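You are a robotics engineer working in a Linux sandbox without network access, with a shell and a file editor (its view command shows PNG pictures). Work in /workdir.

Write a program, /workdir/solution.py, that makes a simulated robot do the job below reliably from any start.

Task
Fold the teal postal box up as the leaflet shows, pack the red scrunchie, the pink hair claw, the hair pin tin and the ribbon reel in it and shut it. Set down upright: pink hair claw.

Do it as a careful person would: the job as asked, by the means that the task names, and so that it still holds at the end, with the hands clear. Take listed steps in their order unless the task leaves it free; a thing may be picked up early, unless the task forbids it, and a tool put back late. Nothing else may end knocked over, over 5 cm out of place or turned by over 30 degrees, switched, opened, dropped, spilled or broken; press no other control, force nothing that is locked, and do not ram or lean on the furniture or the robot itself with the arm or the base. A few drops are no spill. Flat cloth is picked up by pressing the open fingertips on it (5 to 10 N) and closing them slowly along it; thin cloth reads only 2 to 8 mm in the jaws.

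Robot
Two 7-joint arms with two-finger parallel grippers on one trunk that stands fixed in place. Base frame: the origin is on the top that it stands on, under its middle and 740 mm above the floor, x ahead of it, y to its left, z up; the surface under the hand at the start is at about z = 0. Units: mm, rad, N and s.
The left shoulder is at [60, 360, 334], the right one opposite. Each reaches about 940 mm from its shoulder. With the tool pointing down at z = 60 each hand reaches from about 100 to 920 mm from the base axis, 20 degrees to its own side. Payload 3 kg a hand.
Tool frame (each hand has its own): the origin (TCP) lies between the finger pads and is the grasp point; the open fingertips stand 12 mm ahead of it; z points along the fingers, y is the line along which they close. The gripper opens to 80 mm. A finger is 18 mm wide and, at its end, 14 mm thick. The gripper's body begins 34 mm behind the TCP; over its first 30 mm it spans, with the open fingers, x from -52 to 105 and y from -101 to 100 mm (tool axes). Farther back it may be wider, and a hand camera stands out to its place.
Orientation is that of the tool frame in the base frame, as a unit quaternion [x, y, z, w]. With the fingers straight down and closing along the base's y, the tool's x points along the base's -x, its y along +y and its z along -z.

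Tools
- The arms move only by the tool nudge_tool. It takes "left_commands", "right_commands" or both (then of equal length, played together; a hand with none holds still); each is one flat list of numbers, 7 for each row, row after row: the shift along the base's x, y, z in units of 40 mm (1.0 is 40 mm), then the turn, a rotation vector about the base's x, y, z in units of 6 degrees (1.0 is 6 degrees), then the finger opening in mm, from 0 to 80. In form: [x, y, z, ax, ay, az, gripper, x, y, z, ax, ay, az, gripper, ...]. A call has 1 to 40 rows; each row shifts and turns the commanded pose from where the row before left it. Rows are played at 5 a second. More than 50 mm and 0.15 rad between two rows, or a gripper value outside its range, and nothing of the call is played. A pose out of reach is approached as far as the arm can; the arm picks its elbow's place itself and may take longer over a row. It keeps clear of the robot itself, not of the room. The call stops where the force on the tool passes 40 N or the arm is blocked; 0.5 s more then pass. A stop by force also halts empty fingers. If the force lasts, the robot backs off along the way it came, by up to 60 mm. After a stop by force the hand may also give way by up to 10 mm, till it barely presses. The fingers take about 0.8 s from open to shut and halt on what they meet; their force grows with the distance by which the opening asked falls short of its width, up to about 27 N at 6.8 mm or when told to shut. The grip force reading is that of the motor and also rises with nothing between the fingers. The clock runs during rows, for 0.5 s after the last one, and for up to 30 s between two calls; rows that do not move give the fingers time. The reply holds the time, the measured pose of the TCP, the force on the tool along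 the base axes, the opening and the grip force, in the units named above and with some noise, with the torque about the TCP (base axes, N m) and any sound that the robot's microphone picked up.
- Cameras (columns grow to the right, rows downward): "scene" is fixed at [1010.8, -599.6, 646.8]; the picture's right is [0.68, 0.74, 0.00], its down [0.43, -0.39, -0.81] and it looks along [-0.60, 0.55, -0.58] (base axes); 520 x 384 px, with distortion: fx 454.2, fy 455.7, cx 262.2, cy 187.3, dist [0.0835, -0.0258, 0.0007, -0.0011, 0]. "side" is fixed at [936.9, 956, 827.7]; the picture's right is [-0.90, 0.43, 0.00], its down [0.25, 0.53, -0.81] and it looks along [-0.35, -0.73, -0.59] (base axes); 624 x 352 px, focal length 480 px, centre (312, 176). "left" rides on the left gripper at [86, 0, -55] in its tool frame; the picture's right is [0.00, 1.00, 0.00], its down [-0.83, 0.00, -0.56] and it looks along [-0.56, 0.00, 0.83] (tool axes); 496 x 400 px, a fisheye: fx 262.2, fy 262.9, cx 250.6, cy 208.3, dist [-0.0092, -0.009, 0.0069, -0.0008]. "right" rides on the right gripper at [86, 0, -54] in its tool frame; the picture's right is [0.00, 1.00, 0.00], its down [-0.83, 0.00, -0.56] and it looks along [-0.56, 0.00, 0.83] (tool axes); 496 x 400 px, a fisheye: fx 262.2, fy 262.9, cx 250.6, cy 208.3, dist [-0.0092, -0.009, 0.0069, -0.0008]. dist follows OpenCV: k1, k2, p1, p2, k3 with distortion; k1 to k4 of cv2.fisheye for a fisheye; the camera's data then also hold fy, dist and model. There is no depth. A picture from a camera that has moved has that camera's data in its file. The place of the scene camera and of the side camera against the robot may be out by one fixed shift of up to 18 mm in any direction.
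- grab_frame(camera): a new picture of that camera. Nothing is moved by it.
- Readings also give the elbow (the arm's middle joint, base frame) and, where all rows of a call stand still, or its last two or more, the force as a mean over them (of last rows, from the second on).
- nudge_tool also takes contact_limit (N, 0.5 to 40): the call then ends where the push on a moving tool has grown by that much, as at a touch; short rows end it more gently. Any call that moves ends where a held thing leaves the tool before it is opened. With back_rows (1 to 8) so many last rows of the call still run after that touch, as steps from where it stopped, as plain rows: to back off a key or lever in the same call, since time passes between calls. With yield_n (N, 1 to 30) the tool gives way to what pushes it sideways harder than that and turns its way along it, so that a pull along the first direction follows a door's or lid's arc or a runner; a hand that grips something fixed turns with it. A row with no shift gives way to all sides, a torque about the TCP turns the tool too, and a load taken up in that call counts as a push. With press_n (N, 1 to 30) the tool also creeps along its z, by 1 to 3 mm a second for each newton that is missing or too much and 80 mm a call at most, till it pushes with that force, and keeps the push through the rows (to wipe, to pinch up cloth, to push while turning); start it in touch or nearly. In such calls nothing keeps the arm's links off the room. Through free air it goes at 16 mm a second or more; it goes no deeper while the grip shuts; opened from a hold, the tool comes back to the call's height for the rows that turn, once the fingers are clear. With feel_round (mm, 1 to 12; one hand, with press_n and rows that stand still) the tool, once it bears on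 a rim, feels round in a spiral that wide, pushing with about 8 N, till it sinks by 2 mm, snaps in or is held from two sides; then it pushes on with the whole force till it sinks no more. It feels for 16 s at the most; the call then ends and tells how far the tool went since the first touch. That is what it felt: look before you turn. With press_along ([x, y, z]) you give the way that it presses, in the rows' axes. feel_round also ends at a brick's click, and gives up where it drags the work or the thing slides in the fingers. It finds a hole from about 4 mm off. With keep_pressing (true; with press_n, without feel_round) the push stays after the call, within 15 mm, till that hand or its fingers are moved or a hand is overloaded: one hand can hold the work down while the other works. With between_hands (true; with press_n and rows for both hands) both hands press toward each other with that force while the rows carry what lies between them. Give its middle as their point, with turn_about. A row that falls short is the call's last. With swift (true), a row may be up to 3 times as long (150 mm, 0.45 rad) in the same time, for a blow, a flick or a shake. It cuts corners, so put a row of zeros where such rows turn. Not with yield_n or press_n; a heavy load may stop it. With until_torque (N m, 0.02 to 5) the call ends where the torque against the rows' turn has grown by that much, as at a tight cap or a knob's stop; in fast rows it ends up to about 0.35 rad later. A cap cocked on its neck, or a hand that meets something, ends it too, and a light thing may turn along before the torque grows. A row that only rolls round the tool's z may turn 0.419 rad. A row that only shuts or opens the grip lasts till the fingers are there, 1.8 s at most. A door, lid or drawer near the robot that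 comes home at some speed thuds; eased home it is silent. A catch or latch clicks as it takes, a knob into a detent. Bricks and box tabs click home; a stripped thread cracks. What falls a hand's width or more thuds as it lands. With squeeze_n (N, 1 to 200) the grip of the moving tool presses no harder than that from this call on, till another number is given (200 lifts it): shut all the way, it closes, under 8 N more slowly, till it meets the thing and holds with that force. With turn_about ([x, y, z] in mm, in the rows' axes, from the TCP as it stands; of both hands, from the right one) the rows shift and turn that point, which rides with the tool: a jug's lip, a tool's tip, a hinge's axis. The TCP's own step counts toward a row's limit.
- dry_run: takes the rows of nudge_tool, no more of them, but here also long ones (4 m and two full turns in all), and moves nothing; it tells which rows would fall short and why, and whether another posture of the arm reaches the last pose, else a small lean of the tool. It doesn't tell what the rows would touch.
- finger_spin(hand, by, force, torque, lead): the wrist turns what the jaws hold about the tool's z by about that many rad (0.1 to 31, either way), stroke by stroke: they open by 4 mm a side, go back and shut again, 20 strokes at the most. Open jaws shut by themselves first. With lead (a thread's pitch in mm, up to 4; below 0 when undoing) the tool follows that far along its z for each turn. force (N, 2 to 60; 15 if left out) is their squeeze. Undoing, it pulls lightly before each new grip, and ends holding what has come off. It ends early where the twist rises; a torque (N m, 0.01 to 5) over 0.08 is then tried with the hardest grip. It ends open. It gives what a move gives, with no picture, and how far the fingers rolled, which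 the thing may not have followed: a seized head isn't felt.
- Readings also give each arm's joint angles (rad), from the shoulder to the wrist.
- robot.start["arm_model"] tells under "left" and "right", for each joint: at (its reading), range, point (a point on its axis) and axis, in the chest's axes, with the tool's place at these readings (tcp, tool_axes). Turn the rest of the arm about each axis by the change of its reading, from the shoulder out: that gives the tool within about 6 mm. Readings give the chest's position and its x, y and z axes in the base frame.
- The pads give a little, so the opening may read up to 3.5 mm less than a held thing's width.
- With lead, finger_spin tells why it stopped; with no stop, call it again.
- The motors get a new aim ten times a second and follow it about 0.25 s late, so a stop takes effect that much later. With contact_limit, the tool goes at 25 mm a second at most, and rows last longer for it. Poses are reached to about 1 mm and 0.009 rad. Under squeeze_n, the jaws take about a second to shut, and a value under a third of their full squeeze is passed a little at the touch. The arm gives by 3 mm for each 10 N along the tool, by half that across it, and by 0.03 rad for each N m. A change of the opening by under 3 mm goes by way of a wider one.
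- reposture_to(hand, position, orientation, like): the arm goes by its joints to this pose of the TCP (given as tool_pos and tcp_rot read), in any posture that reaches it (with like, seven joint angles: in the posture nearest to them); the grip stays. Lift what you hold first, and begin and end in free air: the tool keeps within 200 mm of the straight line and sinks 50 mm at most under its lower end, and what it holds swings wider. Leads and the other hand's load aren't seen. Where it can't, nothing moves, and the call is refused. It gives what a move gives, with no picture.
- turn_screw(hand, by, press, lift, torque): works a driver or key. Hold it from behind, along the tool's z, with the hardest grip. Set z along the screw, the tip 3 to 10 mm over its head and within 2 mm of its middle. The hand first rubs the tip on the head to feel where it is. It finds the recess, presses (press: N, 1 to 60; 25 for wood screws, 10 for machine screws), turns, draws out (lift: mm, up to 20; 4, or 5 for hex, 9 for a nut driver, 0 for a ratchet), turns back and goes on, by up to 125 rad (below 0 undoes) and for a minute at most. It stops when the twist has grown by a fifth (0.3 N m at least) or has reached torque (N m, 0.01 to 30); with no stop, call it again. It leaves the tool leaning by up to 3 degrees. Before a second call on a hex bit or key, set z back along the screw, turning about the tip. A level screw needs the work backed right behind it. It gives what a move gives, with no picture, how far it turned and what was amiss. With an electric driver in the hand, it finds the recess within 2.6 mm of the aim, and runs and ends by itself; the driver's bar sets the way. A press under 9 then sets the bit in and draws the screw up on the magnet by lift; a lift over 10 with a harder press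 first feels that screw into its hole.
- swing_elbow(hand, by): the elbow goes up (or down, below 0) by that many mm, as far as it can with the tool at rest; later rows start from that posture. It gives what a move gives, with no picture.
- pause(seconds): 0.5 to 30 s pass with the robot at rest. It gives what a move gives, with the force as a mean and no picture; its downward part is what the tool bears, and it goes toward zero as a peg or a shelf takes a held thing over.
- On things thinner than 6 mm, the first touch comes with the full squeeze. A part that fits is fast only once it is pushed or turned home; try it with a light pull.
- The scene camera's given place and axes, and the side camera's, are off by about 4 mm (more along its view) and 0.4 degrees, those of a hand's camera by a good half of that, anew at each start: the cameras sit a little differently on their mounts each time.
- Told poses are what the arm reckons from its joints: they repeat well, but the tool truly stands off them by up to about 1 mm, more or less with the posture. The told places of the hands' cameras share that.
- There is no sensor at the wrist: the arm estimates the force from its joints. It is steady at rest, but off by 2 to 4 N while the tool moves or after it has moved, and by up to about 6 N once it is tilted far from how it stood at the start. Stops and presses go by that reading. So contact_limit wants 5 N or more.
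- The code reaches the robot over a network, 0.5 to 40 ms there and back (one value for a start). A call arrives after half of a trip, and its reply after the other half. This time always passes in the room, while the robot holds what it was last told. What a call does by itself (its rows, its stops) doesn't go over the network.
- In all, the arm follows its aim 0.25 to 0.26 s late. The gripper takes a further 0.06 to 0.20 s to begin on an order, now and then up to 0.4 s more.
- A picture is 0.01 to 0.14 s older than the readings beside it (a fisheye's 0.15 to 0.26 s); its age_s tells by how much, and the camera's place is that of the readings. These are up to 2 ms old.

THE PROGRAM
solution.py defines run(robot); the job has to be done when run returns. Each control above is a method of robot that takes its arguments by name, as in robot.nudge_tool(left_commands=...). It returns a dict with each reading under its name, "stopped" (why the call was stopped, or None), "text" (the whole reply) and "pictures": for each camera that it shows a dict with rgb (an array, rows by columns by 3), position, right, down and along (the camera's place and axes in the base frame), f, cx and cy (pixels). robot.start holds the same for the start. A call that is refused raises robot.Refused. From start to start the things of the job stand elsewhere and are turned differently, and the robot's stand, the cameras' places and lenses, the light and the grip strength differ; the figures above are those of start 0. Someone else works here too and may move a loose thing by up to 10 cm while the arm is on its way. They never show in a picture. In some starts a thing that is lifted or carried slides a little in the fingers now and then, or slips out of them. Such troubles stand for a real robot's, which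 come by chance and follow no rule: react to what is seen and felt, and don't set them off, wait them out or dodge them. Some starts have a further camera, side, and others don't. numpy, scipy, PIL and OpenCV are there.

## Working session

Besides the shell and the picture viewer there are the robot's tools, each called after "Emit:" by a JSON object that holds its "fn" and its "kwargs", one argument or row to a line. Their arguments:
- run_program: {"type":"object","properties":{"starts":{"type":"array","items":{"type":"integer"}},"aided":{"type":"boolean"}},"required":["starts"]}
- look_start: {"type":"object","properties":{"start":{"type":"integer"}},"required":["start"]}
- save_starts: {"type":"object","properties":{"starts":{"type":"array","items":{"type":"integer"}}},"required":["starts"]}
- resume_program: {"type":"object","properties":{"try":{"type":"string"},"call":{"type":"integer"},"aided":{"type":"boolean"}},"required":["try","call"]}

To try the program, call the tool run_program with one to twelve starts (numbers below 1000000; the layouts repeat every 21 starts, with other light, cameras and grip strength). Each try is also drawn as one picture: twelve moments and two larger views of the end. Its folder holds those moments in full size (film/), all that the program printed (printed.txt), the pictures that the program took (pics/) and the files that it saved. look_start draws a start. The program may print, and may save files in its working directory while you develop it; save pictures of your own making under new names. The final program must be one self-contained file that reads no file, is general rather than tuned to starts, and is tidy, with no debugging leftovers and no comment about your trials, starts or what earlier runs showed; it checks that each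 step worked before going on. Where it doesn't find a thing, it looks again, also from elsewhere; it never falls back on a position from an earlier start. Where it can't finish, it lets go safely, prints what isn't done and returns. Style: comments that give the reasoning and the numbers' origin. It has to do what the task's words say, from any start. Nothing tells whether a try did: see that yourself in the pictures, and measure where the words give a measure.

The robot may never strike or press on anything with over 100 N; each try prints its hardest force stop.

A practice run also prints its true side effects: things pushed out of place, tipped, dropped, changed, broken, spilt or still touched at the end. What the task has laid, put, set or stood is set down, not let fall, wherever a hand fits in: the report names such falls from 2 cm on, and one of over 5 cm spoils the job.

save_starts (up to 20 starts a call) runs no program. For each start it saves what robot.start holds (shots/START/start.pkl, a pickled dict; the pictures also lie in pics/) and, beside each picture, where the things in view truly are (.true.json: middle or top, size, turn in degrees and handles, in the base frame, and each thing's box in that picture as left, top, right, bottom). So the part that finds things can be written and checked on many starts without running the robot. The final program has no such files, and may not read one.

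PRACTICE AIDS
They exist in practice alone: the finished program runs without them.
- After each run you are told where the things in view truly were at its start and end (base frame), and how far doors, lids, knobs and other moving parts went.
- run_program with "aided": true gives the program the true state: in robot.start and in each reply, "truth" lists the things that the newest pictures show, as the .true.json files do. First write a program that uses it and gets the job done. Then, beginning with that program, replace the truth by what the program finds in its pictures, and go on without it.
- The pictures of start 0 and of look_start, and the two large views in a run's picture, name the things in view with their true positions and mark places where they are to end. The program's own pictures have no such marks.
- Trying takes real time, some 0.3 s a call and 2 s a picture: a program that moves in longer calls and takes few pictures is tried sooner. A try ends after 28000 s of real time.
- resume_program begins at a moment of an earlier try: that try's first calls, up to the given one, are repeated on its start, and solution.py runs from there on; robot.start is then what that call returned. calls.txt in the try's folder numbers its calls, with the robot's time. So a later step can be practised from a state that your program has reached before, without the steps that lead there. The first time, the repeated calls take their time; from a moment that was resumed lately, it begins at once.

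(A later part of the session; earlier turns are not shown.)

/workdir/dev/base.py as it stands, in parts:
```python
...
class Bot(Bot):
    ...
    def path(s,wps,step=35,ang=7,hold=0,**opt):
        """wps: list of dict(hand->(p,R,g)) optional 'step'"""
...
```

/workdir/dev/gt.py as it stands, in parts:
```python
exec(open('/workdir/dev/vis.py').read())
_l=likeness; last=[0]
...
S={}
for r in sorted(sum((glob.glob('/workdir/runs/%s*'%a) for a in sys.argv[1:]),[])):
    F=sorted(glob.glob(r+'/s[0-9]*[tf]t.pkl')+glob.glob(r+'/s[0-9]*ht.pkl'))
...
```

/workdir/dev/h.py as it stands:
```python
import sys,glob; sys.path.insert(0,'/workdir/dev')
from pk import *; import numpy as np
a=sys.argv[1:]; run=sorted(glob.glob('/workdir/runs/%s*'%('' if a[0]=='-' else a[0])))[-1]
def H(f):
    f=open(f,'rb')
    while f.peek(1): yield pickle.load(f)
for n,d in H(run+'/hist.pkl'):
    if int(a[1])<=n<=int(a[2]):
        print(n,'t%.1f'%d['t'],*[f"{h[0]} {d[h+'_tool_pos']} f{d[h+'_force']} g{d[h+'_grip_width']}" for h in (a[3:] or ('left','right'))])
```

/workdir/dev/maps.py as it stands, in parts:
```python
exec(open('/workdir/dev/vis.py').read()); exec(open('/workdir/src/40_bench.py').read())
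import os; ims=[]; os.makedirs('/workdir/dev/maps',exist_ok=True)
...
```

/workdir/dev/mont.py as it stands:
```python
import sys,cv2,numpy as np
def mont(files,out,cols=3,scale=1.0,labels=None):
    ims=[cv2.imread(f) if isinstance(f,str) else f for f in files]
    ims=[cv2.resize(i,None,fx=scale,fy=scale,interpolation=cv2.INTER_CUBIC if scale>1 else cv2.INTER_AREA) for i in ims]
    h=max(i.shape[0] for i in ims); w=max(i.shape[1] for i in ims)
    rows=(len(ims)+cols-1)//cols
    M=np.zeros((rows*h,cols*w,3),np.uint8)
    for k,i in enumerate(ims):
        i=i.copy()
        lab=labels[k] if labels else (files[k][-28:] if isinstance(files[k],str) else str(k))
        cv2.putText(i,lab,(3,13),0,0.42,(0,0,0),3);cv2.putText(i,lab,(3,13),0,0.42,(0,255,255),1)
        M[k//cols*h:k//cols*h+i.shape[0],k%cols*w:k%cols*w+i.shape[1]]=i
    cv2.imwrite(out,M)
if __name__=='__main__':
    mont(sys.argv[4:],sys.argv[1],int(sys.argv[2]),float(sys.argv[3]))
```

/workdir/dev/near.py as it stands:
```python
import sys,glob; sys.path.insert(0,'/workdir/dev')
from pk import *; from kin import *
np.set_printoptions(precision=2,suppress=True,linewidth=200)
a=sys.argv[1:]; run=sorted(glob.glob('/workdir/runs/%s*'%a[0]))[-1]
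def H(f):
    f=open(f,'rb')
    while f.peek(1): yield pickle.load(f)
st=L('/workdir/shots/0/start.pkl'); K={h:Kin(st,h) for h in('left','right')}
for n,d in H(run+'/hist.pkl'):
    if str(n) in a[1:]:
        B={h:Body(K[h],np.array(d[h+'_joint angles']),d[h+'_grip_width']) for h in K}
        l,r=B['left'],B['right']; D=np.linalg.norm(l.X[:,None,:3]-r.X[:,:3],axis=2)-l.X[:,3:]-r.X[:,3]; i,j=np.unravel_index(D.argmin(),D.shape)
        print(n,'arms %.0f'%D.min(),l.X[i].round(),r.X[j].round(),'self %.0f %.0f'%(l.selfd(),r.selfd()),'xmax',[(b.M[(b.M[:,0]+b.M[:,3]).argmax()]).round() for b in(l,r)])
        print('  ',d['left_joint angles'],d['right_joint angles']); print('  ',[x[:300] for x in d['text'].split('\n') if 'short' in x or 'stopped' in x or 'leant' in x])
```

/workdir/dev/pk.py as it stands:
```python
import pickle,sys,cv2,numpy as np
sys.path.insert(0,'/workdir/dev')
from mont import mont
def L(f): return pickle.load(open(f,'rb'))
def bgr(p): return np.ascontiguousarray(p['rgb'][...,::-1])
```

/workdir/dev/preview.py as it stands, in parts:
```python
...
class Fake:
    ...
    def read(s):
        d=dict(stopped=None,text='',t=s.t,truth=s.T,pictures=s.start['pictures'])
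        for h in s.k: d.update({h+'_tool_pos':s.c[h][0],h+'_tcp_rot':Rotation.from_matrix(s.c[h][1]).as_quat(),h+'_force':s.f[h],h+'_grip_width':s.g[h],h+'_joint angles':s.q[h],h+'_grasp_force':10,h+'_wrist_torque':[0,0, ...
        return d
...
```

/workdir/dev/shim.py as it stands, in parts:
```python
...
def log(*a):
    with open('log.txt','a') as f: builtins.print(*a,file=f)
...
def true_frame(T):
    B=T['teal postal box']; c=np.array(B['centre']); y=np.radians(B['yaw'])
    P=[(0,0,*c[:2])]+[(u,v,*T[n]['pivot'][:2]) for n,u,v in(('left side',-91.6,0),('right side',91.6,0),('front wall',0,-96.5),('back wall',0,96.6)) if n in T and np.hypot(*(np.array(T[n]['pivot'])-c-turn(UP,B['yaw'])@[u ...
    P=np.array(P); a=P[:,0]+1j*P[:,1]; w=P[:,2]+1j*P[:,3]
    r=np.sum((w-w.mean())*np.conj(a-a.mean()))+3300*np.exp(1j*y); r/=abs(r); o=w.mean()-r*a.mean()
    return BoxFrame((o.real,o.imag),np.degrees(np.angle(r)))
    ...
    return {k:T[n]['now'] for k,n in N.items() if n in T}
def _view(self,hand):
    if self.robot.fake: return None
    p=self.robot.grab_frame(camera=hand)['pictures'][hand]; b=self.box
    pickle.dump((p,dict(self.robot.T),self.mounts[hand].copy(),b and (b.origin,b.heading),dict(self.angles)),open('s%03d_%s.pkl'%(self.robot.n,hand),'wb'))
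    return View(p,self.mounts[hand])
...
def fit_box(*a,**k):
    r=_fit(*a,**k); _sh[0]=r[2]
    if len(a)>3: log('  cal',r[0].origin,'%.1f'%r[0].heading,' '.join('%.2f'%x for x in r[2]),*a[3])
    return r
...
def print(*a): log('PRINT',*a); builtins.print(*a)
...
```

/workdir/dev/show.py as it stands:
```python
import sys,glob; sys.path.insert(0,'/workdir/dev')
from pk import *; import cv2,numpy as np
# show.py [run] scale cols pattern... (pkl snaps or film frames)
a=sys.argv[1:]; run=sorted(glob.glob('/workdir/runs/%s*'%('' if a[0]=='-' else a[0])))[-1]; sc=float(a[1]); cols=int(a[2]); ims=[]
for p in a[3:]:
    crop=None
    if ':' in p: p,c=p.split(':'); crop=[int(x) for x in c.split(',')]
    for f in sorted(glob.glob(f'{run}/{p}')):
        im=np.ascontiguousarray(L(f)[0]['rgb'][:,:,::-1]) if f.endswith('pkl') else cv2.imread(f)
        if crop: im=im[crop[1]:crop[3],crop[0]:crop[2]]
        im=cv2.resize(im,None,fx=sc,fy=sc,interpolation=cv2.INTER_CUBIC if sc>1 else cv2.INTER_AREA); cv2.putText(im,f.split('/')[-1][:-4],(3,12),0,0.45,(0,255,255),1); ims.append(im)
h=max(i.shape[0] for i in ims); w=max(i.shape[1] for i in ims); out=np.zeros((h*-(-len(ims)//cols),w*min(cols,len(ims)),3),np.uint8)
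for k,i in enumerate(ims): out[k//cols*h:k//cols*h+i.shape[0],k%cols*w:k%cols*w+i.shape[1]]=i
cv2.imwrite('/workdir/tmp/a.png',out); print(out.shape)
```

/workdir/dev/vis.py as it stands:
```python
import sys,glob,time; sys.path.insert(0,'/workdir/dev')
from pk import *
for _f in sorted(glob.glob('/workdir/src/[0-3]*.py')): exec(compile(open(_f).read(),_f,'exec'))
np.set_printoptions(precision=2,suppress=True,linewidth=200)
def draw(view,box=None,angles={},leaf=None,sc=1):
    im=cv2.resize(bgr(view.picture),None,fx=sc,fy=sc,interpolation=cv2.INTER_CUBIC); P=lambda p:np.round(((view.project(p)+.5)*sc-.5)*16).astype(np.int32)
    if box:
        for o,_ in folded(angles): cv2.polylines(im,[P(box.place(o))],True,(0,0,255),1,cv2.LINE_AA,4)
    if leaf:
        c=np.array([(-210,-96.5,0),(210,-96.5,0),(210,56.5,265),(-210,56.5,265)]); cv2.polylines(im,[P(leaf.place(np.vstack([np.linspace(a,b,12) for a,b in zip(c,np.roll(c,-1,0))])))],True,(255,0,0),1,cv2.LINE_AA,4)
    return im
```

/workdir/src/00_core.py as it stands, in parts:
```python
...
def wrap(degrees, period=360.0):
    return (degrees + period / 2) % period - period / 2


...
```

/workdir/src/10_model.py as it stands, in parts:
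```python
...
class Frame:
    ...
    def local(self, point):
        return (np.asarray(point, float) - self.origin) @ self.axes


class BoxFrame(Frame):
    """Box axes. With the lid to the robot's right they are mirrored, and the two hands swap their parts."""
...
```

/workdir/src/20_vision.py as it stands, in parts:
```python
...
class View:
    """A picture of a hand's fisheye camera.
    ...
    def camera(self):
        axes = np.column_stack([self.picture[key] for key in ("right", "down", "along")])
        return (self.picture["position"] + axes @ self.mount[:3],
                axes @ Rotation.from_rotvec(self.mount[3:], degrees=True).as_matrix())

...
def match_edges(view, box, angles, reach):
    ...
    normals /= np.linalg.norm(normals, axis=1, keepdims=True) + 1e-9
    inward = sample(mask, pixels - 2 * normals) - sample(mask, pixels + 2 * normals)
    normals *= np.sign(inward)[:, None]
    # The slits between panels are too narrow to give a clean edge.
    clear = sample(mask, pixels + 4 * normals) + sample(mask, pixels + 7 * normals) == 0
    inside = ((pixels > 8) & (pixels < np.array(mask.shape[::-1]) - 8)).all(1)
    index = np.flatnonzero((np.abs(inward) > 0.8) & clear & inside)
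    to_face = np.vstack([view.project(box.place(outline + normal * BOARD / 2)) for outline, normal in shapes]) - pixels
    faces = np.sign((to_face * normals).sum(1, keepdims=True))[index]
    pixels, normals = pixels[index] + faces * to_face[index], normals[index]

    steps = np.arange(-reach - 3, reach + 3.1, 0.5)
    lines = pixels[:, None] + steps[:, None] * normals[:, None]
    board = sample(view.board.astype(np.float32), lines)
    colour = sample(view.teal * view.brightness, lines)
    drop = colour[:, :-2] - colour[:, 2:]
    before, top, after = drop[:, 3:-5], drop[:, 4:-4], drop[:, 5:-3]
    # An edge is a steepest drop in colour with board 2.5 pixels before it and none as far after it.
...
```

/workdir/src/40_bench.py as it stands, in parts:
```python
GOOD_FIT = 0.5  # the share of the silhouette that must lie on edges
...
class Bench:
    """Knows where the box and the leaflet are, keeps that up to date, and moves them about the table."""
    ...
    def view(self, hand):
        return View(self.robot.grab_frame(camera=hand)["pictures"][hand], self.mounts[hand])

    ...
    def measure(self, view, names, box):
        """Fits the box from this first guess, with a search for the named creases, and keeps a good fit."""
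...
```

```bash
cd /workdir; python3 dev/near.py 078_start5 262 267 268 275 292 297 | cut -c1-200;  python3 dev/h.py 078_start2 381 406 | cut -c1-150; python3 dev/show.py 078_start2 0.8 3 's296*' 's298*' 's397*' 's409*' 's413*' 's414*'
```

```text
262 arms 68 [410. 295. 304.  58.] [422. 133. 218.  58.] self 218 447 xmax [array([596., 354., 158.,   0.]), array([633., 155., 116.,   0.])]
   [0.082, 0.159, -0.096, 2.618, 0.054, 0.363, -1.557] [0.646, 0.955, 0.236, 1.52, -0.105, 0.567, -0.791]
   []
267 arms 23 [417. 272. 222.  58.] [422. 133. 218.  58.] self 228 447 xmax [array([605., 327., 120.,   0.]), array([634., 156., 117.,   0.])]
   [0.094, 0.435, -0.042, 2.534, 0.086, 0.178, -1.539] [0.646, 0.955, 0.236, 1.518, -0.105, 0.567, -0.791]
   []
268 arms 3 [413. 250. 232.  58.] [423. 132. 218.  58.] self 231 448 xmax [array([607., 296., 130.,   0.]), array([635., 154., 117.,   0.])]
   [0.148, 0.407, -0.035, 2.531, 0.051, 0.209, -1.445] [0.646, 0.955, 0.234, 1.517, -0.106, 0.571, -0.787]
   ['the left forearm leant on something, up to 12 N', 'stopped in row 9 (right hand): the arm was blocked (hand on something outside); the commanded pose is now the measured one']
275 arms 5 [411. 252. 238.  58.] [424. 134. 218.  58.] self 228 449 xmax [array([606., 298.,  92.,   0.]), array([635., 156., 117.,   0.])]
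   [0.122, 0.387, -0.016, 2.543, 0.045, 0.206, -1.45] [0.646, 0.96, 0.236, 1.508, -0.108, 0.576, -0.787]
   ['the left forearm leant on something, up to 8 N', 'stopped in row 10 (left hand): the arm was blocked (arm near the other arm); the commanded pose is now the measured one']
292 arms 36 [418. 285. 250.  58.] [426. 136. 217.  58.] self 227 452 xmax [array([606., 341., 103.,   0.]), array([638., 158., 115.,   0.])]
   [0.063, 0.346, -0.047, 2.557, 0.044, 0.239, -1.525] [0.653, 0.969, 0.229, 1.491, -0.096, 0.585, -0.801]
   []
297 arms 74 [469. 332. 251.  58.] [474. 223. 148.  18.] self 227 452 xmax [array([578., 367.,  57.,   0.]), array([638., 158., 116.,   0.])]
   [-0.37, 0.414, 0.321, 2.545, 0.826, 0.298, -2.382] [0.653, 0.97, 0.229, 1.489, -0.094, 0.583, -0.799]
   []
382 t809.5 l [509.7, 298.8, 256.9] f[-0.8, 0.5, -0.5] g80.1 r [508.9, -338.7, 257.8] f[-0.4, 0.3, -0.6] g79.6
383 t813.4 l [489.2, 137.1, 99.0] f[-1.3, 1.8, 1.0] g60.0 r [508.9, -338.6, 257.7] f[0.0, -0.1, -0.2] g79.6
384 t814.6 l [488.7, 136.9, 65.6] f[-1.3, 2.6, 3.0] g60.0 r [508.9, -338.4, 257.8] f[-0.3, -0.4, -0.4] g79.6
385 t816.1 l [488.6, 136.7, 59.4] f[-1.2, 0.9, 3.2] g60.0 r [508.9, -338.5, 257.8] f[0.3, 0.4, -0.2] g79.6
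386 t818.6 l [488.4, 136.8, 59.3] f[-2.4, 1.5, 2.8] g60.0 r [488.6, -329.7, 259.8] f[-0.8, -0.5, -0.3] g59.5
387 t824.6 l [488.4, 136.7, 59.3] f[-1.8, 0.9, 2.7] g60.0 r [489.2, -10.5, 204.0] f[0.4, -1.4, -0.2] g59.5
388 t828.2 l [488.5, 136.8, 59.6] f[-1.0, 1.1, 2.8] g60.0 r [488.7, 69.4, 100.0] f[0.7, -1.5, 2.2] g59.5
389 t830.7 l [488.9, 125.9, 72.1] f[-1.5, 3.0, 1.9] g60.0 r [488.7, 69.3, 100.1] f[0.1, -1.1, 0.8] g59.7
390 t832.5 l [488.7, 126.0, 72.0] f[-0.4, 3.8, 1.9] g60.0 r [488.8, 72.1, 90.0] f[0.1, -0.2, 1.7] g59.5
391 t833.8 l [487.9, 166.1, 72.4] f[-1.3, 0.2, 1.5] g60.0 r [488.8, 72.2, 90.1] f[0.4, 0.5, 1.1] g59.3
392 t835.8 l [488.1, 166.0, 72.4] f[-1.2, 0.8, 1.8] g60.0 r [489.2, 75.1, 69.3] f[0.0, 0.4, 1.7] g59.3
393 t838.5 l [488.1, 165.9, 72.5] f[-1.5, 1.5, 2.2] g60.0 r [489.6, 75.0, 60.2] f[-5.0, -1.9, 13.3] g59.3
394 t849.0 l [488.1, 165.9, 72.5] f[-0.8, 1.8, 2.2] g60.0 r [489.7, 75.0, 60.2] f[-0.9, -0.2, 10.3] g59.3
395 t850.4 l [488.1, 165.9, 72.4] f[-1.0, 1.4, 2.2] g60.0 r [488.5, 74.7, 74.8] f[1.8, -0.1, -0.8] g59.5
396 t853.5 l [507.9, 301.3, 257.1] f[-0.2, -0.3, 0.3] g60.0 r [488.9, 33.1, 263.8] f[0.5, 1.4, 0.2] g79.6
398 t857.3 l [507.9, 300.8, 257.1] f[0.8, -0.2, 1.0] g60.0 r [508.6, -341.7, 256.2] f[-0.3, 0.5, -0.5] g79.6
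399 t860.1 l [489.0, 134.1, 99.8] f[-2.5, 0.2, 2.8] g60.0 r [508.7, -341.2, 256.1] f[1.5, 0.0, -1.0] g79.6
400 t861.2 l [489.8, 135.2, 65.9] f[-2.1, 0.9, 2.5] g60.0 r [508.9, -341.2, 256.1] f[1.0, -0.8, -0.5] g79.6
401 t862.8 l [489.7, 135.5, 59.7] f[-1.9, 2.5, 5.0] g60.0 r [508.9, -341.2, 256.1] f[0.5, 0.0, -0.1] g79.6
402 t864.7 l [489.7, 135.6, 59.7] f[-1.3, 2.3, 5.5] g60.0 r [489.7, -331.1, 259.6] f[0.4, 1.0, -0.3] g59.5
403 t870.6 l [489.6, 135.6, 59.5] f[-2.6, 2.5, 5.0] g60.0 r [490.2, -11.7, 204.5] f[1.1, -1.8, 0.1] g59.7
404 t871.7 l [491.4, 136.4, 65.3] f[-1.8, 4.3, 15.3] g60.2 r [491.0, -6.4, 201.9] f[0.5, -0.7, -0.4] g59.5
405 t872.5 l [491.5, 136.5, 65.8] f[-1.8, 2.7, 8.7] g64.6 r [491.5, -6.3, 202.0] f[-0.8, 0.0, -1.6] g59.5
406 t873.7 l [491.5, 136.6, 65.7] f[-2.0, 1.5, 3.6] g64.6 r [491.5, -6.4, 202.3] f[-0.8, -0.6, 1.0] g73.4
(640, 1248, 3)
```

View /workdir/tmp/a.png

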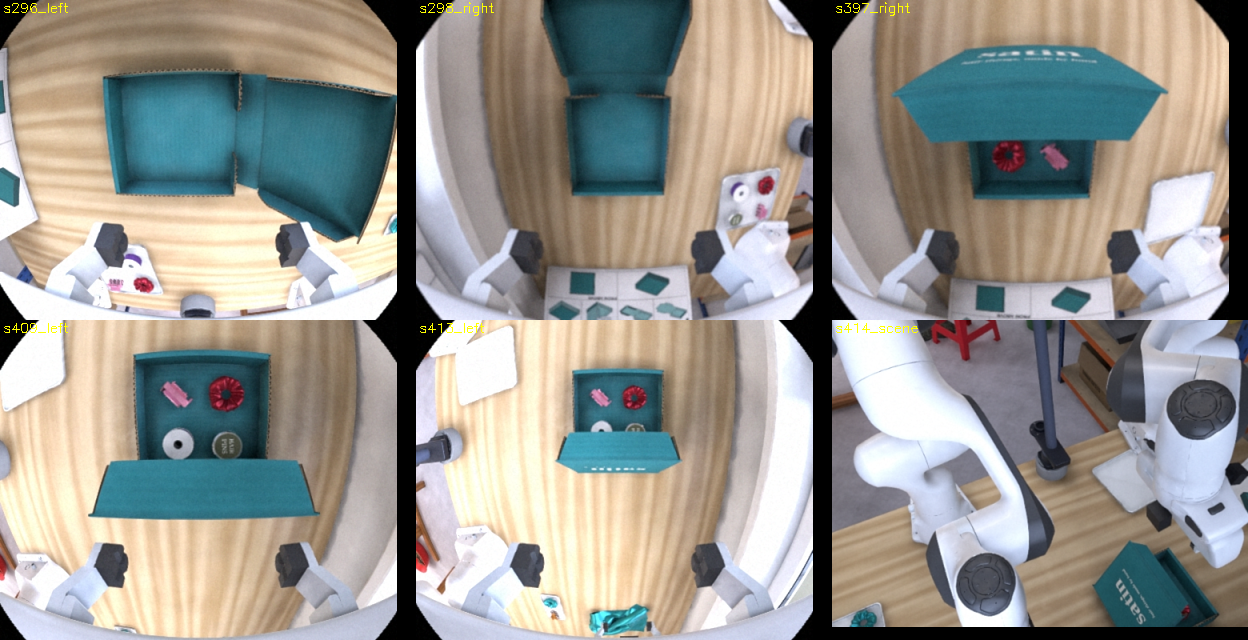

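```bash
cd /workdir; for r in 063 064; do sh dev/log $r 26; done; grep -h "heard" runs/06[0-6]*/log.txt runs/074*/log.txt | head; python3 - <<'E'
import sys; sys.path.insert(0,'/workdir/dev')
from pk import *
for s in ('s380_right','s397_right'):
    T=L('/workdir/runs/078_start2/%s.pkl'%s)[1]; print({k:v['now'] for k,v in T.items() if 'now' in v})
print(T['lid'],T['teal postal box'],T.get('inside'))
E
```

```text
== 063_start4
#2 t499 lid free box 547 -17 4.1 LS90 RS89 FW90 WT89 IW92 BW38 LID15 LW88 RW94 FL95 |F -30 -94 28.5 f -1 2 1 g9 |K -0 270 124.4 f -0 -2 1 g60
#3 t501 F left box 547 -17 4.1  |F -30 -94 80.4 f -2 1 0 g30 |K -0 270 124.5 f 1 -2 0 g60
#6 t507 stop box 547 -17 4.1  |F -0 -99 50.4 f -1 4 7 g60 |K -0 270 124.6 f -1 -1 0 g60
#7 t511 upright box 547 -17 4.1 BW89 LID27 |F -0 -99 50.2 f -1 3 6 g60 |K -0 34 192.4 f 0 -1 1 g60
#8 t512 close 130 box 547 -17 4.1 BW90 LID38 |F -0 -99 50.1 f -1 1 7 g60 |K 0 10 168.1 f -1 -1 0 g60
#9 t514 close 145 box 547 -17 4.1 LID54 |F -0 -99 50.0 f -1 1 6 g60 |K 1 -18 139.5 f -0 -1 0 g60
#10 t515 close 160 box 547 -17 4.1 LID69 |F -0 -99 50.0 f -1 2 6 g60 |K 0 -37 105.4 f -0 -1 2 g60
#11 t516 close 166 box 547 -17 4.1 LID76 |F -0 -99 50.0 f -2 1 7 g60 |K 0 -42 89.1 f -1 -1 -0 g60
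#12 t517 close 170 box 547 -18 4.1 LID77 |F 0 -100 50.1 f -1 0 5 g60 |K 1 -43 86.0 f -5 7 13 g60
#13 t518 pressed box 547 -18 4.1 LID78 FL96 |F 0 -100 49.9 f -2 -2 4 g60 |K 1 -45 84.0 f -2 3 8 g60
#16 t530 up box 547 -17 4.1 LID73 |F -0 -99 50.2 f -0 0 5 g60 |K 0 -44 100.3 f 1 -1 -0 g60
#17 t533 up box 547 -17 4.1 BW47 LID45 |F -0 -99 50.1 f 0 0 4 g60 |K 0 5 249.9 f 1 -1 -0 g60
#18 t533 end box 547 -17 4.1 LS90 RS89 FW89 WT88 IW91 BW47 LID45 LW88 RW94 FL96 |F -0 -99 50.1 f 0 0 4 g60 |K 0 5 249.9 f 1 -1 -0 g60
== 064_start4
#2 t499 lid free box 547 -17 4.1 LS90 RS89 FW90 WT89 IW92 BW38 LID15 LW88 RW94 FL95 |F -30 -94 28.5 f -1 2 1 g9 |K -0 270 124.4 f -0 -2 1 g60
#3 t501 F left box 547 -17 4.1  |F -30 -94 80.0 f -2 1 1 g30 |K -0 270 124.5 f 1 -2 -0 g60
#6 t507 stop box 547 -17 4.1  |F 0 -99 50.1 f -1 4 7 g60 |K -0 270 124.6 f -1 -1 -0 g60
#7 t511 upright box 547 -17 4.1 BW89 LID27 |F 0 -99 50.0 f -0 3 7 g60 |K 1 35 192.4 f -0 -1 1 g60
#8 t514 close box 547 -17 4.1 BW90 LID75 |F 0 -100 49.8 f -0 1 8 g60 |K 1 -48 91.0 f -0 2 1 g60
#9 t517 tuck box 547 -17 4.1  |F 1 -95 61.1 f -2 -13 -3 g60 |K 3 -44 91.1 f -1 13 4 g60
#10 t519 in box 548 -18 4.1 LID76 |F 1 -96 56.5 f 1 -19 -19 g60 |K 3 -45 87.2 f -4 21 20 g60
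#11 t520 F off box 546 -22 4.1 LID80 FL96 |F 1 -123 62.0 f -1 3 -1 g60 |K 1 -46 79.0 f -0 -1 2 g60
#12 t521 close 174 box 546 -23 4.0 LID84 |F 1 -123 61.7 f -1 3 1 g60 |K 2 -47 69.6 f 0 -1 -1 g60
#13 t522 close 177 box 546 -23 4.0 LID87 |F 2 -123 61.7 f -1 3 0 g60 |K 1 -48 61.1 f -1 -1 0 g60
#14 t524 close 179 box 546 -23 4.1 LID89 |F 1 -123 61.2 f -2 3 0 g60 |K 1 -48 55.8 f -1 -1 -0 g60
#15 t525 pressed box 547 -23 4.1 LID92 FL97 |F 0 -122 61.6 f -1 3 1 g60 |K 1 -48 47.9 f -2 2 11 g60
#18 t537 up box 546 -23 4.0 BW89 LID91 |F 1 -122 61.4 f -1 3 -1 g60 |K 2 -47 62.0 f 0 -2 1 g60
#19 t540 up box 546 -23 4.0  |F 1 -122 61.4 f -1 2 -0 g60 |K 1 2 211.5 f -0 -0 -2 g60
#20 t540 end box 546 -23 4.0 LS90 RS89 FW89 WT88 IW91 BW89 LID91 LW88 RW94 FL97 |F 1 -122 61.4 f -1 2 -0 g60 |K 1 2 211.5 f -0 -0 -2 g60
  TXT 10 heard: click, click
  TXT 165 heard: click, click
{'left front ear': 89.6, 'left side': 89.0, 'left back ear': 89.1, 'back wall': 40.0, 'front wall': 89.4, 'wall top': 85.6, 'inner wall': 93.5, 'right side': 89.0, 'left lid wing': 96.0, 'lid': 13.8, 'right back ear': 89.4, 'right lid wing': 98.4, 'lid flap': 87.3, 'right front ear': 89.6}
{'left front ear': 89.6, 'left side': 89.4, 'left back ear': 89.1, 'back wall': np.float64(50.54497590513962), 'front wall': 89.4, 'wall top': 85.6, 'inner wall': 93.5, 'right side': 89.4, 'left lid wing': 96.0, 'lid': 56.2, 'right back ear': 89.4, 'right lid wing': 98.3, 'lid flap': 98.5, 'right front ear': 89.6}
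{'name': 'teal postal box lid', 'centre': [491.0, -71.0, 127.0], 'moves': 'turns', 'axis': [-1.0, 0.0, 0.0], 'pivot': [491.0, -99.0, 40.0], 'now': 56.2, 'shut_open': [90.0, 0.0]} {'name': 'teal postal box', 'centre': [491.0, 29.0, 2.0], 'size': [183.0, 193.0, 3.0], 'yaw': 180.0, 'tilt': 0, 'foot_top_z': [0.0, 3.0]} {'name': 'teal postal box inside', 'top': [491.0, 27.0, 3.0], 'size': [156.0, 156.0], 'yaw': 180.0}
```

```bash
cd /workdir; cat > dev/ft.py <<'E'
# refit all logged measures
exec(open('/workdir/dev/vis.py').read()); import re,os
for f in ['/workdir/src/40_bench.py','/workdir/src/50_fold.py','/workdir/src/60_pack.py']: exec(open(f).read())
s=open('/workdir/dev/shim.py').read(); exec(s[:s.index('def _view')]); np.set_printoptions(precision=2)
E={}
for r in sorted(sum((glob.glob('/workdir/runs/%s*'%a) for a in sys.argv[1:]),[])):
    for l in open(r+'/log.txt'):
        m=re.match(r'#(\d+) t\d+ (\w+:\w+) \S+ box .* err (\S+) (\S+) \S+ (.*)',l)
        if not m or 'insist' in l or 'shut' in l: continue
        p,T,mo,b,A=L(glob.glob(r+'/s%03d_*'%int(m[1]))[0]); j=Bench.__new__(Bench); j.box=BoxFrame(*b); j.angles=A
        w=m[5].split()[:1]; names=[n for n in A if [n if isinstance(n,str) else n[0]]==w][-1:]; v=View(p,mo); GOOD_FIT=0
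        j.measure(v,names,j.box); sh=fit_box([v],j.box,j.angles)[2][0]; f=true_frame(T); e=f.local(j.box.origin)[:2]
        E.setdefault(m[2],[]).append([*abs(e),abs(wrap(f.heading-j.box.heading)),sh])
for k,e in E.items(): print(k.ljust(18),len(e),np.mean(e,0),np.max(e,0)[:3],'%.2f'%np.min(e,0)[3])
E
python3 dev/ft.py 077 078 > tmp/o1 & 
sleep 3; cp src/20_vision.py tmp/20_old.py; python3 - <<'E'
import sys; sys.path.insert(0,'dev'); from sub import *
sub('20',"""    faces = np.sign((to_face * normals).sum(1, keepdims=True))[index]
""","""    eye = box.local(view.camera()[0])
    faces = np.sign(np.concatenate([(eye - outline) @ normal for outline, normal in shapes]))[index, None]
""")
E
python3 dev/ft.py 077 078 > tmp/o2; wait; paste tmp/o1 <(cut -c19- tmp/o2)
```

```text
look:bring_blank   7 [2.03 2.2  0.31 0.93] [4.77 4.86 0.57] 0.72	 7 [2.03 2.23 0.32 0.92] [4.78 4.85 0.57] 0.71
glance:raise_side  23 [1.35 1.3  0.15 0.92] [4.75 4.09 0.49] 0.84	 23 [0.91 1.09 0.14 0.92] [4.63 2.58 0.42] 0.87
look:raise_side    10 [0.57 0.76 0.14 0.98] [1.52 1.91 0.45] 0.98	 10 [0.58 0.76 0.13 0.99] [1.6  1.88 0.45] 0.97
glance:fold_ears   11 [0.87 1.69 0.18 0.91] [2.   3.36 0.54] 0.88	 11 [0.98 1.27 0.2  0.89] [2.28 3.16 0.62] 0.80
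look:fold_ears     10 [0.62 1.04 0.15 0.97] [1.8  1.78 0.27] 0.96	 10 [0.63 1.05 0.16 0.98] [1.83 1.7  0.27] 0.98
glance:roll_front  10 [1.04 1.17 0.12 0.91] [2.22 2.36 0.28] 0.85	 10 [1.07 0.68 0.29 0.77] [2.17 1.56 0.59] 0.71
look:tow           5 [1.02 1.95 0.13 0.83] [1.72 3.35 0.25] 0.79	 5 [0.56 1.94 0.12 0.83] [0.9  3.37 0.33] 0.75
glance:fold_wing   12 [1.62 1.27 0.22 0.81] [3.7  3.7  0.66] 0.74	 12 [1.62 1.22 0.22 0.73] [3.88 3.66 0.55] 0.68
glance:fold_over   16 [1.73 1.5  0.15 0.8 ] [3.49 4.39 0.38] 0.72	 16 [1.25 1.04 0.2  0.75] [2.87 2.09 0.35] 0.63
look:fold_wing     11 [1.68 3.29 0.38 0.73] [3.76 5.76 0.54] 0.62	 11 [1.1  2.41 0.41 0.77] [2.07 5.06 0.89] 0.64
glance:fold_flap   8 [0.82 3.4  0.18 0.77] [2.82 4.16 0.42] 0.67	 8 [0.76 1.06 0.14 0.85] [1.84 1.4  0.38] 0.77
look:fold_flap     4 [1.14 2.57 0.21 0.86] [2.83 3.33 0.36] 0.83	 4 [0.44 2.27 0.11 0.85] [0.65 2.95 0.18] 0.72
look:raise_back    8 [2.01 1.17 0.45 0.76] [2.91 1.77 0.85] 0.67	 8 [0.68 2.78 0.72 0.81] [2.13 4.04 1.47] 0.65
look:all_packed    7 [2.06 1.07 0.3  0.75] [2.86 1.61 0.58] 0.63	 7 [0.9  2.37 0.35 0.76] [2.49 4.13 1.13] 0.59
```

```bash
cd /workdir && wc -l src/*.py && cat src/00_core.py src/10_model.py
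```

```text
  240 src/00_core.py
  103 src/10_model.py
  215 src/20_vision.py
   74 src/30_goods.py
  233 src/40_bench.py
  373 src/50_fold.py
  140 src/60_pack.py
   44 src/80_run.py
 1422 total
import re

import cv2
import numpy as np
from scipy import ndimage
from scipy.spatial.transform import Rotation

HANDS = ("left", "right")
UP = np.array([0.0, 0.0, 1.0])
FINGERS_DOWN = np.diag([-1.0, 1.0, -1.0])
TIP_AHEAD, FINGER_WIDTH, FINGER_THICK, MAX_OPENING = 12.0, 18.0, 14.0, 80.0
MAX_ROWS = 40
ARM_FEET = {"left": np.array([60.0, 360.0, 0.0]), "right": np.array([60.0, -360.0, 0.0])}
CAMERA = np.array([86.0, 0.0, -55.0])


class Halted(Exception):
    """A step was broken off on its way and may be tried again."""


class Unfinished(Exception):
    """A step did not work and cannot be mended."""


def unit(v):
    v = np.asarray(v, float)
    return v / np.linalg.norm(v)


def turn(axis, degrees):
    return Rotation.from_rotvec(unit(axis) * np.radians(degrees)).as_matrix()


def sin(degrees):
    return np.sin(np.radians(degrees))


def cos(degrees):
    return np.cos(np.radians(degrees))


def level(degrees):
    return np.array([cos(degrees), sin(degrees), 0.0])


def bearing(v):
    return float(np.degrees(np.arctan2(v[1], v[0])))


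def wrap(degrees, period=360.0):
    return (degrees + period / 2) % period - period / 2


class Pose:
    """A hand's aim: TCP, spin about the vertical, lean and finger opening.

    Spin 0 has the camera toward the robot. It is never wrapped, so blending two poses turns the wrist the way
    that its last joint allows. The lean is a level vector, in degrees, toward where the wrist tips.
    """

    def __init__(self, tcp, spin, lean=(0, 0), opening=0.0):
        self.tcp = np.array(tcp, float)
        self.spin = float(spin)
        self.lean = np.array(lean[:2], float)
        self.opening = float(opening)
        tip = Rotation.from_rotvec(np.radians([-self.lean[1], self.lean[0], 0]))
        self.axes = tip.as_matrix() @ turn(UP, self.spin) @ FINGERS_DOWN

    @staticmethod
    def from_axes(tcp, axes, near_spin, opening):
        back = -axes[:, 2]
        aside = np.hypot(back[0], back[1])
        lean = back[:2] / max(aside, 1e-9) * np.degrees(np.arctan2(aside, back[2]))
        rest = Pose(tcp, 0, lean).axes.T @ axes
        return Pose(tcp, near_spin + wrap(-bearing(rest[:, 0]) - near_spin), lean, opening)

    @staticmethod
    def for_camera(place, spin, lean=30):
        """Puts the hand's camera at this place; at a lean of 34 degrees it looks straight down."""
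        pose = Pose((0, 0, 0), spin, lean * level(spin), MAX_OPENING)
        return pose.but(place - pose.axes @ CAMERA)

    def but(self, shift=(0, 0, 0), z=None, opening=None):
        tcp = self.tcp + shift
        tcp[2] = tcp[2] if z is None else z
        return Pose(tcp, self.spin, self.lean, self.opening if opening is None else opening)

    def blend(self, other, t):
        return Pose(self.tcp + t * (other.tcp - self.tcp), self.spin + t * (other.spin - self.spin),
                    self.lean + t * (other.lean - self.lean), other.opening)

    def tip_corners(self):
        side = self.opening / 2 + FINGER_THICK
        corners = [(x * FINGER_WIDTH / 2, y * side, TIP_AHEAD) for x in (-1, 1) for y in (-1, 1)]
        return self.tcp + np.array(corners) @ self.axes.T

    def height(self):
        return self.tip_corners()[:, 2].min()

    def tips_at(self, z):
        """The same pose with the lowest corner of the fingertips at this height."""
        return self.but(UP * (z - self.height()))

    def above(self, z):
        return self.tips_at(max(z, self.height()))


def as_rows(poses):
    """The commands that lead through these poses: shifts in units of 40 mm, turns in units of 6 degrees."""
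    return [float(x) for a, b in zip(poses, poses[1:])
            for x in (*(b.tcp - a.tcp) / 40, *Rotation.from_matrix(b.axes @ a.axes.T).as_rotvec(degrees=True) / 6,
                      b.opening)]


def easy_spin(hand, point):
    """The spin at which the wrist's last joint is in the middle of its range, 164 degrees either way."""
    return bearing(point - ARM_FEET[hand]) + (45 if hand == "right" else -45)


def off_foot(hand, pose, distance=330):
    """The pose, moved out from an arm's foot if need be. Within 300 mm its elbow swings out behind the table."""
    out = (pose.tcp - ARM_FEET[hand]) * (1, 1, 0)
    return pose.but(unit(out) * max(distance - np.linalg.norm(out), 0))


class Arms:
    """Plays poses as rows of nudge_tool and keeps the commanded poses, on which the rows build."""

    def __init__(self, robot):
        self.robot = robot
        self.reading = robot.start
        self.clicks = 0
        self.aim = {}
        self.holding = {}  # the force of a hand that holds the board down; any stop takes it off
        for hand in HANDS:
            self.aim[hand] = Pose((0, 0, 0), 0, opening=np.clip(self.reading[hand + "_grip_width"], 0, MAX_OPENING))
            self.aim[hand] = self.measured(hand)

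    def measured(self, hand):
        axes = Rotation.from_quat(self.reading[hand + "_tcp_rot"]).as_matrix()
        # The three joints that stand about upright tell on which of its turns the wrist is; the arms are mirrored.
        joints = np.degrees(self.reading[hand + "_joint angles"]) * (1 if hand == "right" else -1)
        return Pose.from_axes(self.reading[hand + "_tool_pos"], axes, joints[0] + joints[2] - joints[6],
                              self.aim[hand].opening)

    def force(self, hand):
        return np.array(self.reading[hand + "_force"])

    def width(self, hand):
        return self.reading[hand + "_grip_width"]

    def play(self, paths, step=35.0, settle=0, free=False, carrying=False, restarts=4, **options):
        """Moves each hand through its poses (lists of equal length), step mm a row, then rests for settle rows.

        After a press the commanded pose lies deeper than the measured one, by an amount that is not told. A move
        that ends in free air says so with free, and the two are then taken to be the same again.
        """
        rows = {hand: [self.aim[hand]] for hand in paths}
        for goals in zip(*paths.values()):
            legs = [(rows[hand][-1], goal) for hand, goal in zip(paths, goals)]
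            # 7 degrees a row stay under the 0.15 rad that a row may turn.
            count = max(max(np.linalg.norm(b.tcp - a.tcp) / step,
                            np.hypot(b.spin - a.spin, np.linalg.norm(b.lean - a.lean)) / 7.0, 1) for a, b in legs)
            count = int(np.ceil(count - 1e-6))
            for hand, (a, b) in zip(paths, legs):
                rows[hand] += [a.blend(b, (i + 1) / count) for i in range(count)]
        for poses in rows.values():
            poses += poses[-1:] * settle
        commands = {hand + "_commands": as_rows(poses[:MAX_ROWS + 1]) for hand, poses in rows.items()}
        self.reading = self.robot.nudge_tool(**commands, **options)
        self.clicks += (self.reading.get("heard") or "").count("click")

        # A row that falls short ends the call too, but only the text tells of it.
        ended = re.search(r"(?:stopped in|the arm can:) row (\d+).*", self.reading["text"])
        played = int(ended[1]) if ended else MAX_ROWS
        for hand, poses in rows.items():
            self.aim[hand] = poses[:played + 1][-1]
            self.holding.pop(hand, None)
        halted = ended and not (restarts and self.harmless(ended[0], carrying))
        for hand in HANDS:
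            if self.reading["stopped"] or hand in rows and (ended or free or "press_n" in options):
                self.aim[hand] = self.measured(hand)
        if halted:
            raise Halted(ended[0])
        if self.reading["stopped"]:
            played -= 1
            for hand, force in list(self.holding.items()):
                self.press(hand, force, settle=6, restarts=restarts - 1)
                self.holding[hand] = force
        elif ended and "press_n" in options:
            return
        rest = {hand: poses[played + 1:] for hand, poses in rows.items()}
        if any(rest.values()):
            self.play(rest, step, 0, free, carrying, restarts - bool(ended), **options)

    def harmless(self, report, carrying):
        """Whether a call that has ended early may be taken up again."""
        short = re.search(r"short by ([\d.]+) mm and ([\d.]+) rad", report)
        if short:
            return float(short[1]) < 8 and float(short[2]) < 0.05
        if "left the tool" in report:
            return not carrying
        # Fingertips that slip on the board give a jolt of force. A hand that has run into something lags its aim:
        # 40 N bend the arm by 6 mm or more.
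        hand = HANDS["right hand" in report]
        return np.linalg.norm(self.measured(hand).tcp - self.aim[hand].tcp) < 4

    def move(self, hand, *poses, **options):
        self.play({hand: poses}, **options)

    def press(self, hand, force, along=-UP, *poses, settle=4, **options):
        """Pushes with this force, where the hand stands or on its way through the poses."""
        self.move(hand, *(poses or [self.aim[hand]]), settle=settle, press_n=force,
                  press_along=[float(x) for x in along], **options)

    def reaches(self, hand, pose):
        """Whether the hand can come down on this pose from above."""
        way = [self.aim[hand].blend(pose.above(70), t) for t in np.linspace(0, 1, 5)] + [pose]
        return "every row is in reach" in self.robot.dry_run(**{hand + "_commands": as_rows(way)})["text"]

    def hover(self, goals, height=85):
        """Goes up, then over to above the goals, round the arms' feet. The walls of the box are 52 mm high."""
        ends = {hand: (self.aim[hand].above(height), goal.above(height)) for hand, goal in goals.items()}
        legs = 1 + int(max(np.linalg.norm(b.tcp - a.tcp) for a, b in ends.values()) / 105)
        self.play({hand: [a, *[off_foot(hand, a.blend(b, i / legs)) for i in range(1, legs)], b]
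                   for hand, (a, b) in ends.items()}, free=True, settle=1)

    def raise_elbow(self, hand):
        """An elbow sinks outward as its arm dodges the other one, and does not come back by itself."""
        joints, pose = self.reading[hand + "_joint angles"], self.aim[hand]
        if abs(joints[2]) < 0.8:
            return
        swing, spin = np.radians([bearing(pose.tcp - ARM_FEET[hand]), pose.spin]) * (1 if hand == "right" else -1)
        upright = [swing, joints[1] * np.cos(joints[2]), 0, joints[3], 0, joints[5], swing - spin]
        try:
            self.reading = self.robot.reposture_to(hand=hand, position=pose.tcp.tolist(), like=list(map(float, upright)),
                                                   orientation=Rotation.from_matrix(pose.axes).as_quat().tolist())
            self.aim[hand] = self.measured(hand)
        except self.robot.Refused:
            pass  # There is no room for it here; the arm works on as it is.


# The blank, measured on overhead pictures. Box axes: origin under the middle of the bottom, v toward the lid,
# u across and away from the robot. The creases lie in the middle of the 3 mm board.
BOARD = 3.0
SIDE_U, WALL = 91.6, 49.7
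EAR_V = 93.3
FRONT_V, BACK_V, LID_V = -96.5, 96.6, 145.8
WING_U, WING = 87.2, 41.3
FLAP_V, FLAP = 328.6, 41.0
FAR, NEAR = 1, -1
BACK, FRONT = 1, -1


def blank_panels():
    """Each panel as (parent, a point of its crease, the way from the crease into it, points round its outline)."""
    def mirrored(*half):
        return [*half, *[(-u, v) for u, v in half[::-1]]]

    table = {
        "bottom": (None, (0, 0), (0, 1), mirrored((SIDE_U, FRONT_V), (SIDE_U, BACK_V))),
        "front": ("bottom", (0, FRONT_V), (0, -1), mirrored((SIDE_U, FRONT_V), (SIDE_U, -145.5))),
        "rim": ("front", (0, -145.5), (0, -1), mirrored((89, -145.5), (89, -152.3))),
        "inner": ("rim", (0, -152.3), (0, -1),
                  mirrored((89, -152.3), (85.7, -201), (68, -201), (66, -203.8), (35, -203.8), (33, -201))),
        "back": ("bottom", (0, BACK_V), (0, 1), mirrored((SIDE_U, BACK_V), (SIDE_U, LID_V))),
        "lid": ("back", (0, LID_V), (0, 1), mirrored((WING_U, LID_V), (WING_U, FLAP_V))),
        "flap": ("lid", (0, FLAP_V), (0, 1), mirrored((82, FLAP_V), (71, 370.2))),
    }
    for side in (FAR, NEAR):
        for name, parent, crease, out, outline in (
                (("side", side), "bottom", (SIDE_U, 0), (1, 0),
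                 [(SIDE_U, -EAR_V), (140.9, -EAR_V), (140.9, EAR_V), (SIDE_U, EAR_V)]),
                (("ear", side, FRONT), ("side", side), (0, -EAR_V), (0, -1),
                 [(94.3, -EAR_V), (139, -EAR_V), (139, -134), (130, -154.5), (94.3, -154.5)]),
                (("ear", side, BACK), ("side", side), (0, EAR_V), (0, 1),
                 [(94.3, EAR_V), (139, EAR_V), (139, 128), (130, 148.5), (94.3, 148.5)]),
                (("wing", side), "lid", (WING_U, 0), (1, 0),
                 [(WING_U, 152.5), (103, 161), (119, 177), (128.3, 197), (128.3, 306.5), (WING_U, 322.5)])):
            table[name] = (parent, *[np.multiply(x, (side, 1)) for x in (crease, out, outline)])
    panels = {}
    for name, (parent, crease, out, outline) in table.items():
        corners = np.c_[outline, np.full(len(outline), BOARD / 2)]
        points = [np.linspace(a, b, int(np.linalg.norm(b - a) / 4) + 1, endpoint=False)
                  for a, b in zip(corners, np.roll(corners, -1, 0))]
        panels[name] = (parent, np.array([*crease, BOARD / 2]), np.array([*out, 0.0]), np.vstack(points))
    return panels


PANELS = blank_panels()


def folded(angles):
    """The outline and the normal of each panel, in box axes, with the creases at these angles."""
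    placed, shapes = {None: (np.eye(3), np.zeros(3))}, []
    for name, (parent, crease, out, outline) in PANELS.items():
        axes, shift = placed[parent]
        fold = turn(np.cross(out, UP), angles.get(name, 0.0))
        axes, shift = placed[name] = axes @ fold, shift + axes @ (crease - fold @ crease)
        shapes.append((outline @ axes.T + shift, axes[:, 2]))
    return shapes


class Frame:
    """A place and a heading on the table. v is the heading's left."""

    def __init__(self, centre, heading):
        self.origin = np.array([centre[0], centre[1], 0.0])
        self.heading = float(heading)
        self.axes = turn(UP, heading)
        self.u, self.v = self.axes.T[:2]

    def way(self, direction):
        return np.asarray(direction, float) @ self.axes.T

    def place(self, point):
        return self.origin + self.way(point)

    def local(self, point):
        return (np.asarray(point, float) - self.origin) @ self.axes


class BoxFrame(Frame):
    """Box axes. With the lid to the robot's right they are mirrored, and the two hands swap their parts."""

    def __init__(self, centre, heading):
        super().__init__(centre, heading)
        self.mirror = 1 if self.v[1] > 0 else -1
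        self.axes = self.axes * (self.mirror, 1, 1)
        self.u = self.axes[:, 0]
        self.front_hand, self.lid_hand = ("right", "left")[::self.mirror]

    def pose(self, point, spin=0, lean=(0, 0), opening=0, lead=None):
        """A pose given in box axes. The point is the middle of the fingertips at the height of their lowest
        corner or, with lead, the corner or edge that leads in that direction."""
        pose = Pose((0, 0, 0), bearing(self.u) + self.mirror * spin, self.way([*lean, 0]), opening)
        corners = pose.tip_corners()
        if lead is None:
            at = np.r_[corners.mean(0)[:2], corners[:, 2].min()]
        else:
            reach = corners @ self.way(lead)
            at = corners[reach > reach.max() - 0.5].mean(0)
        return pose.but(self.place(point) - at)
```

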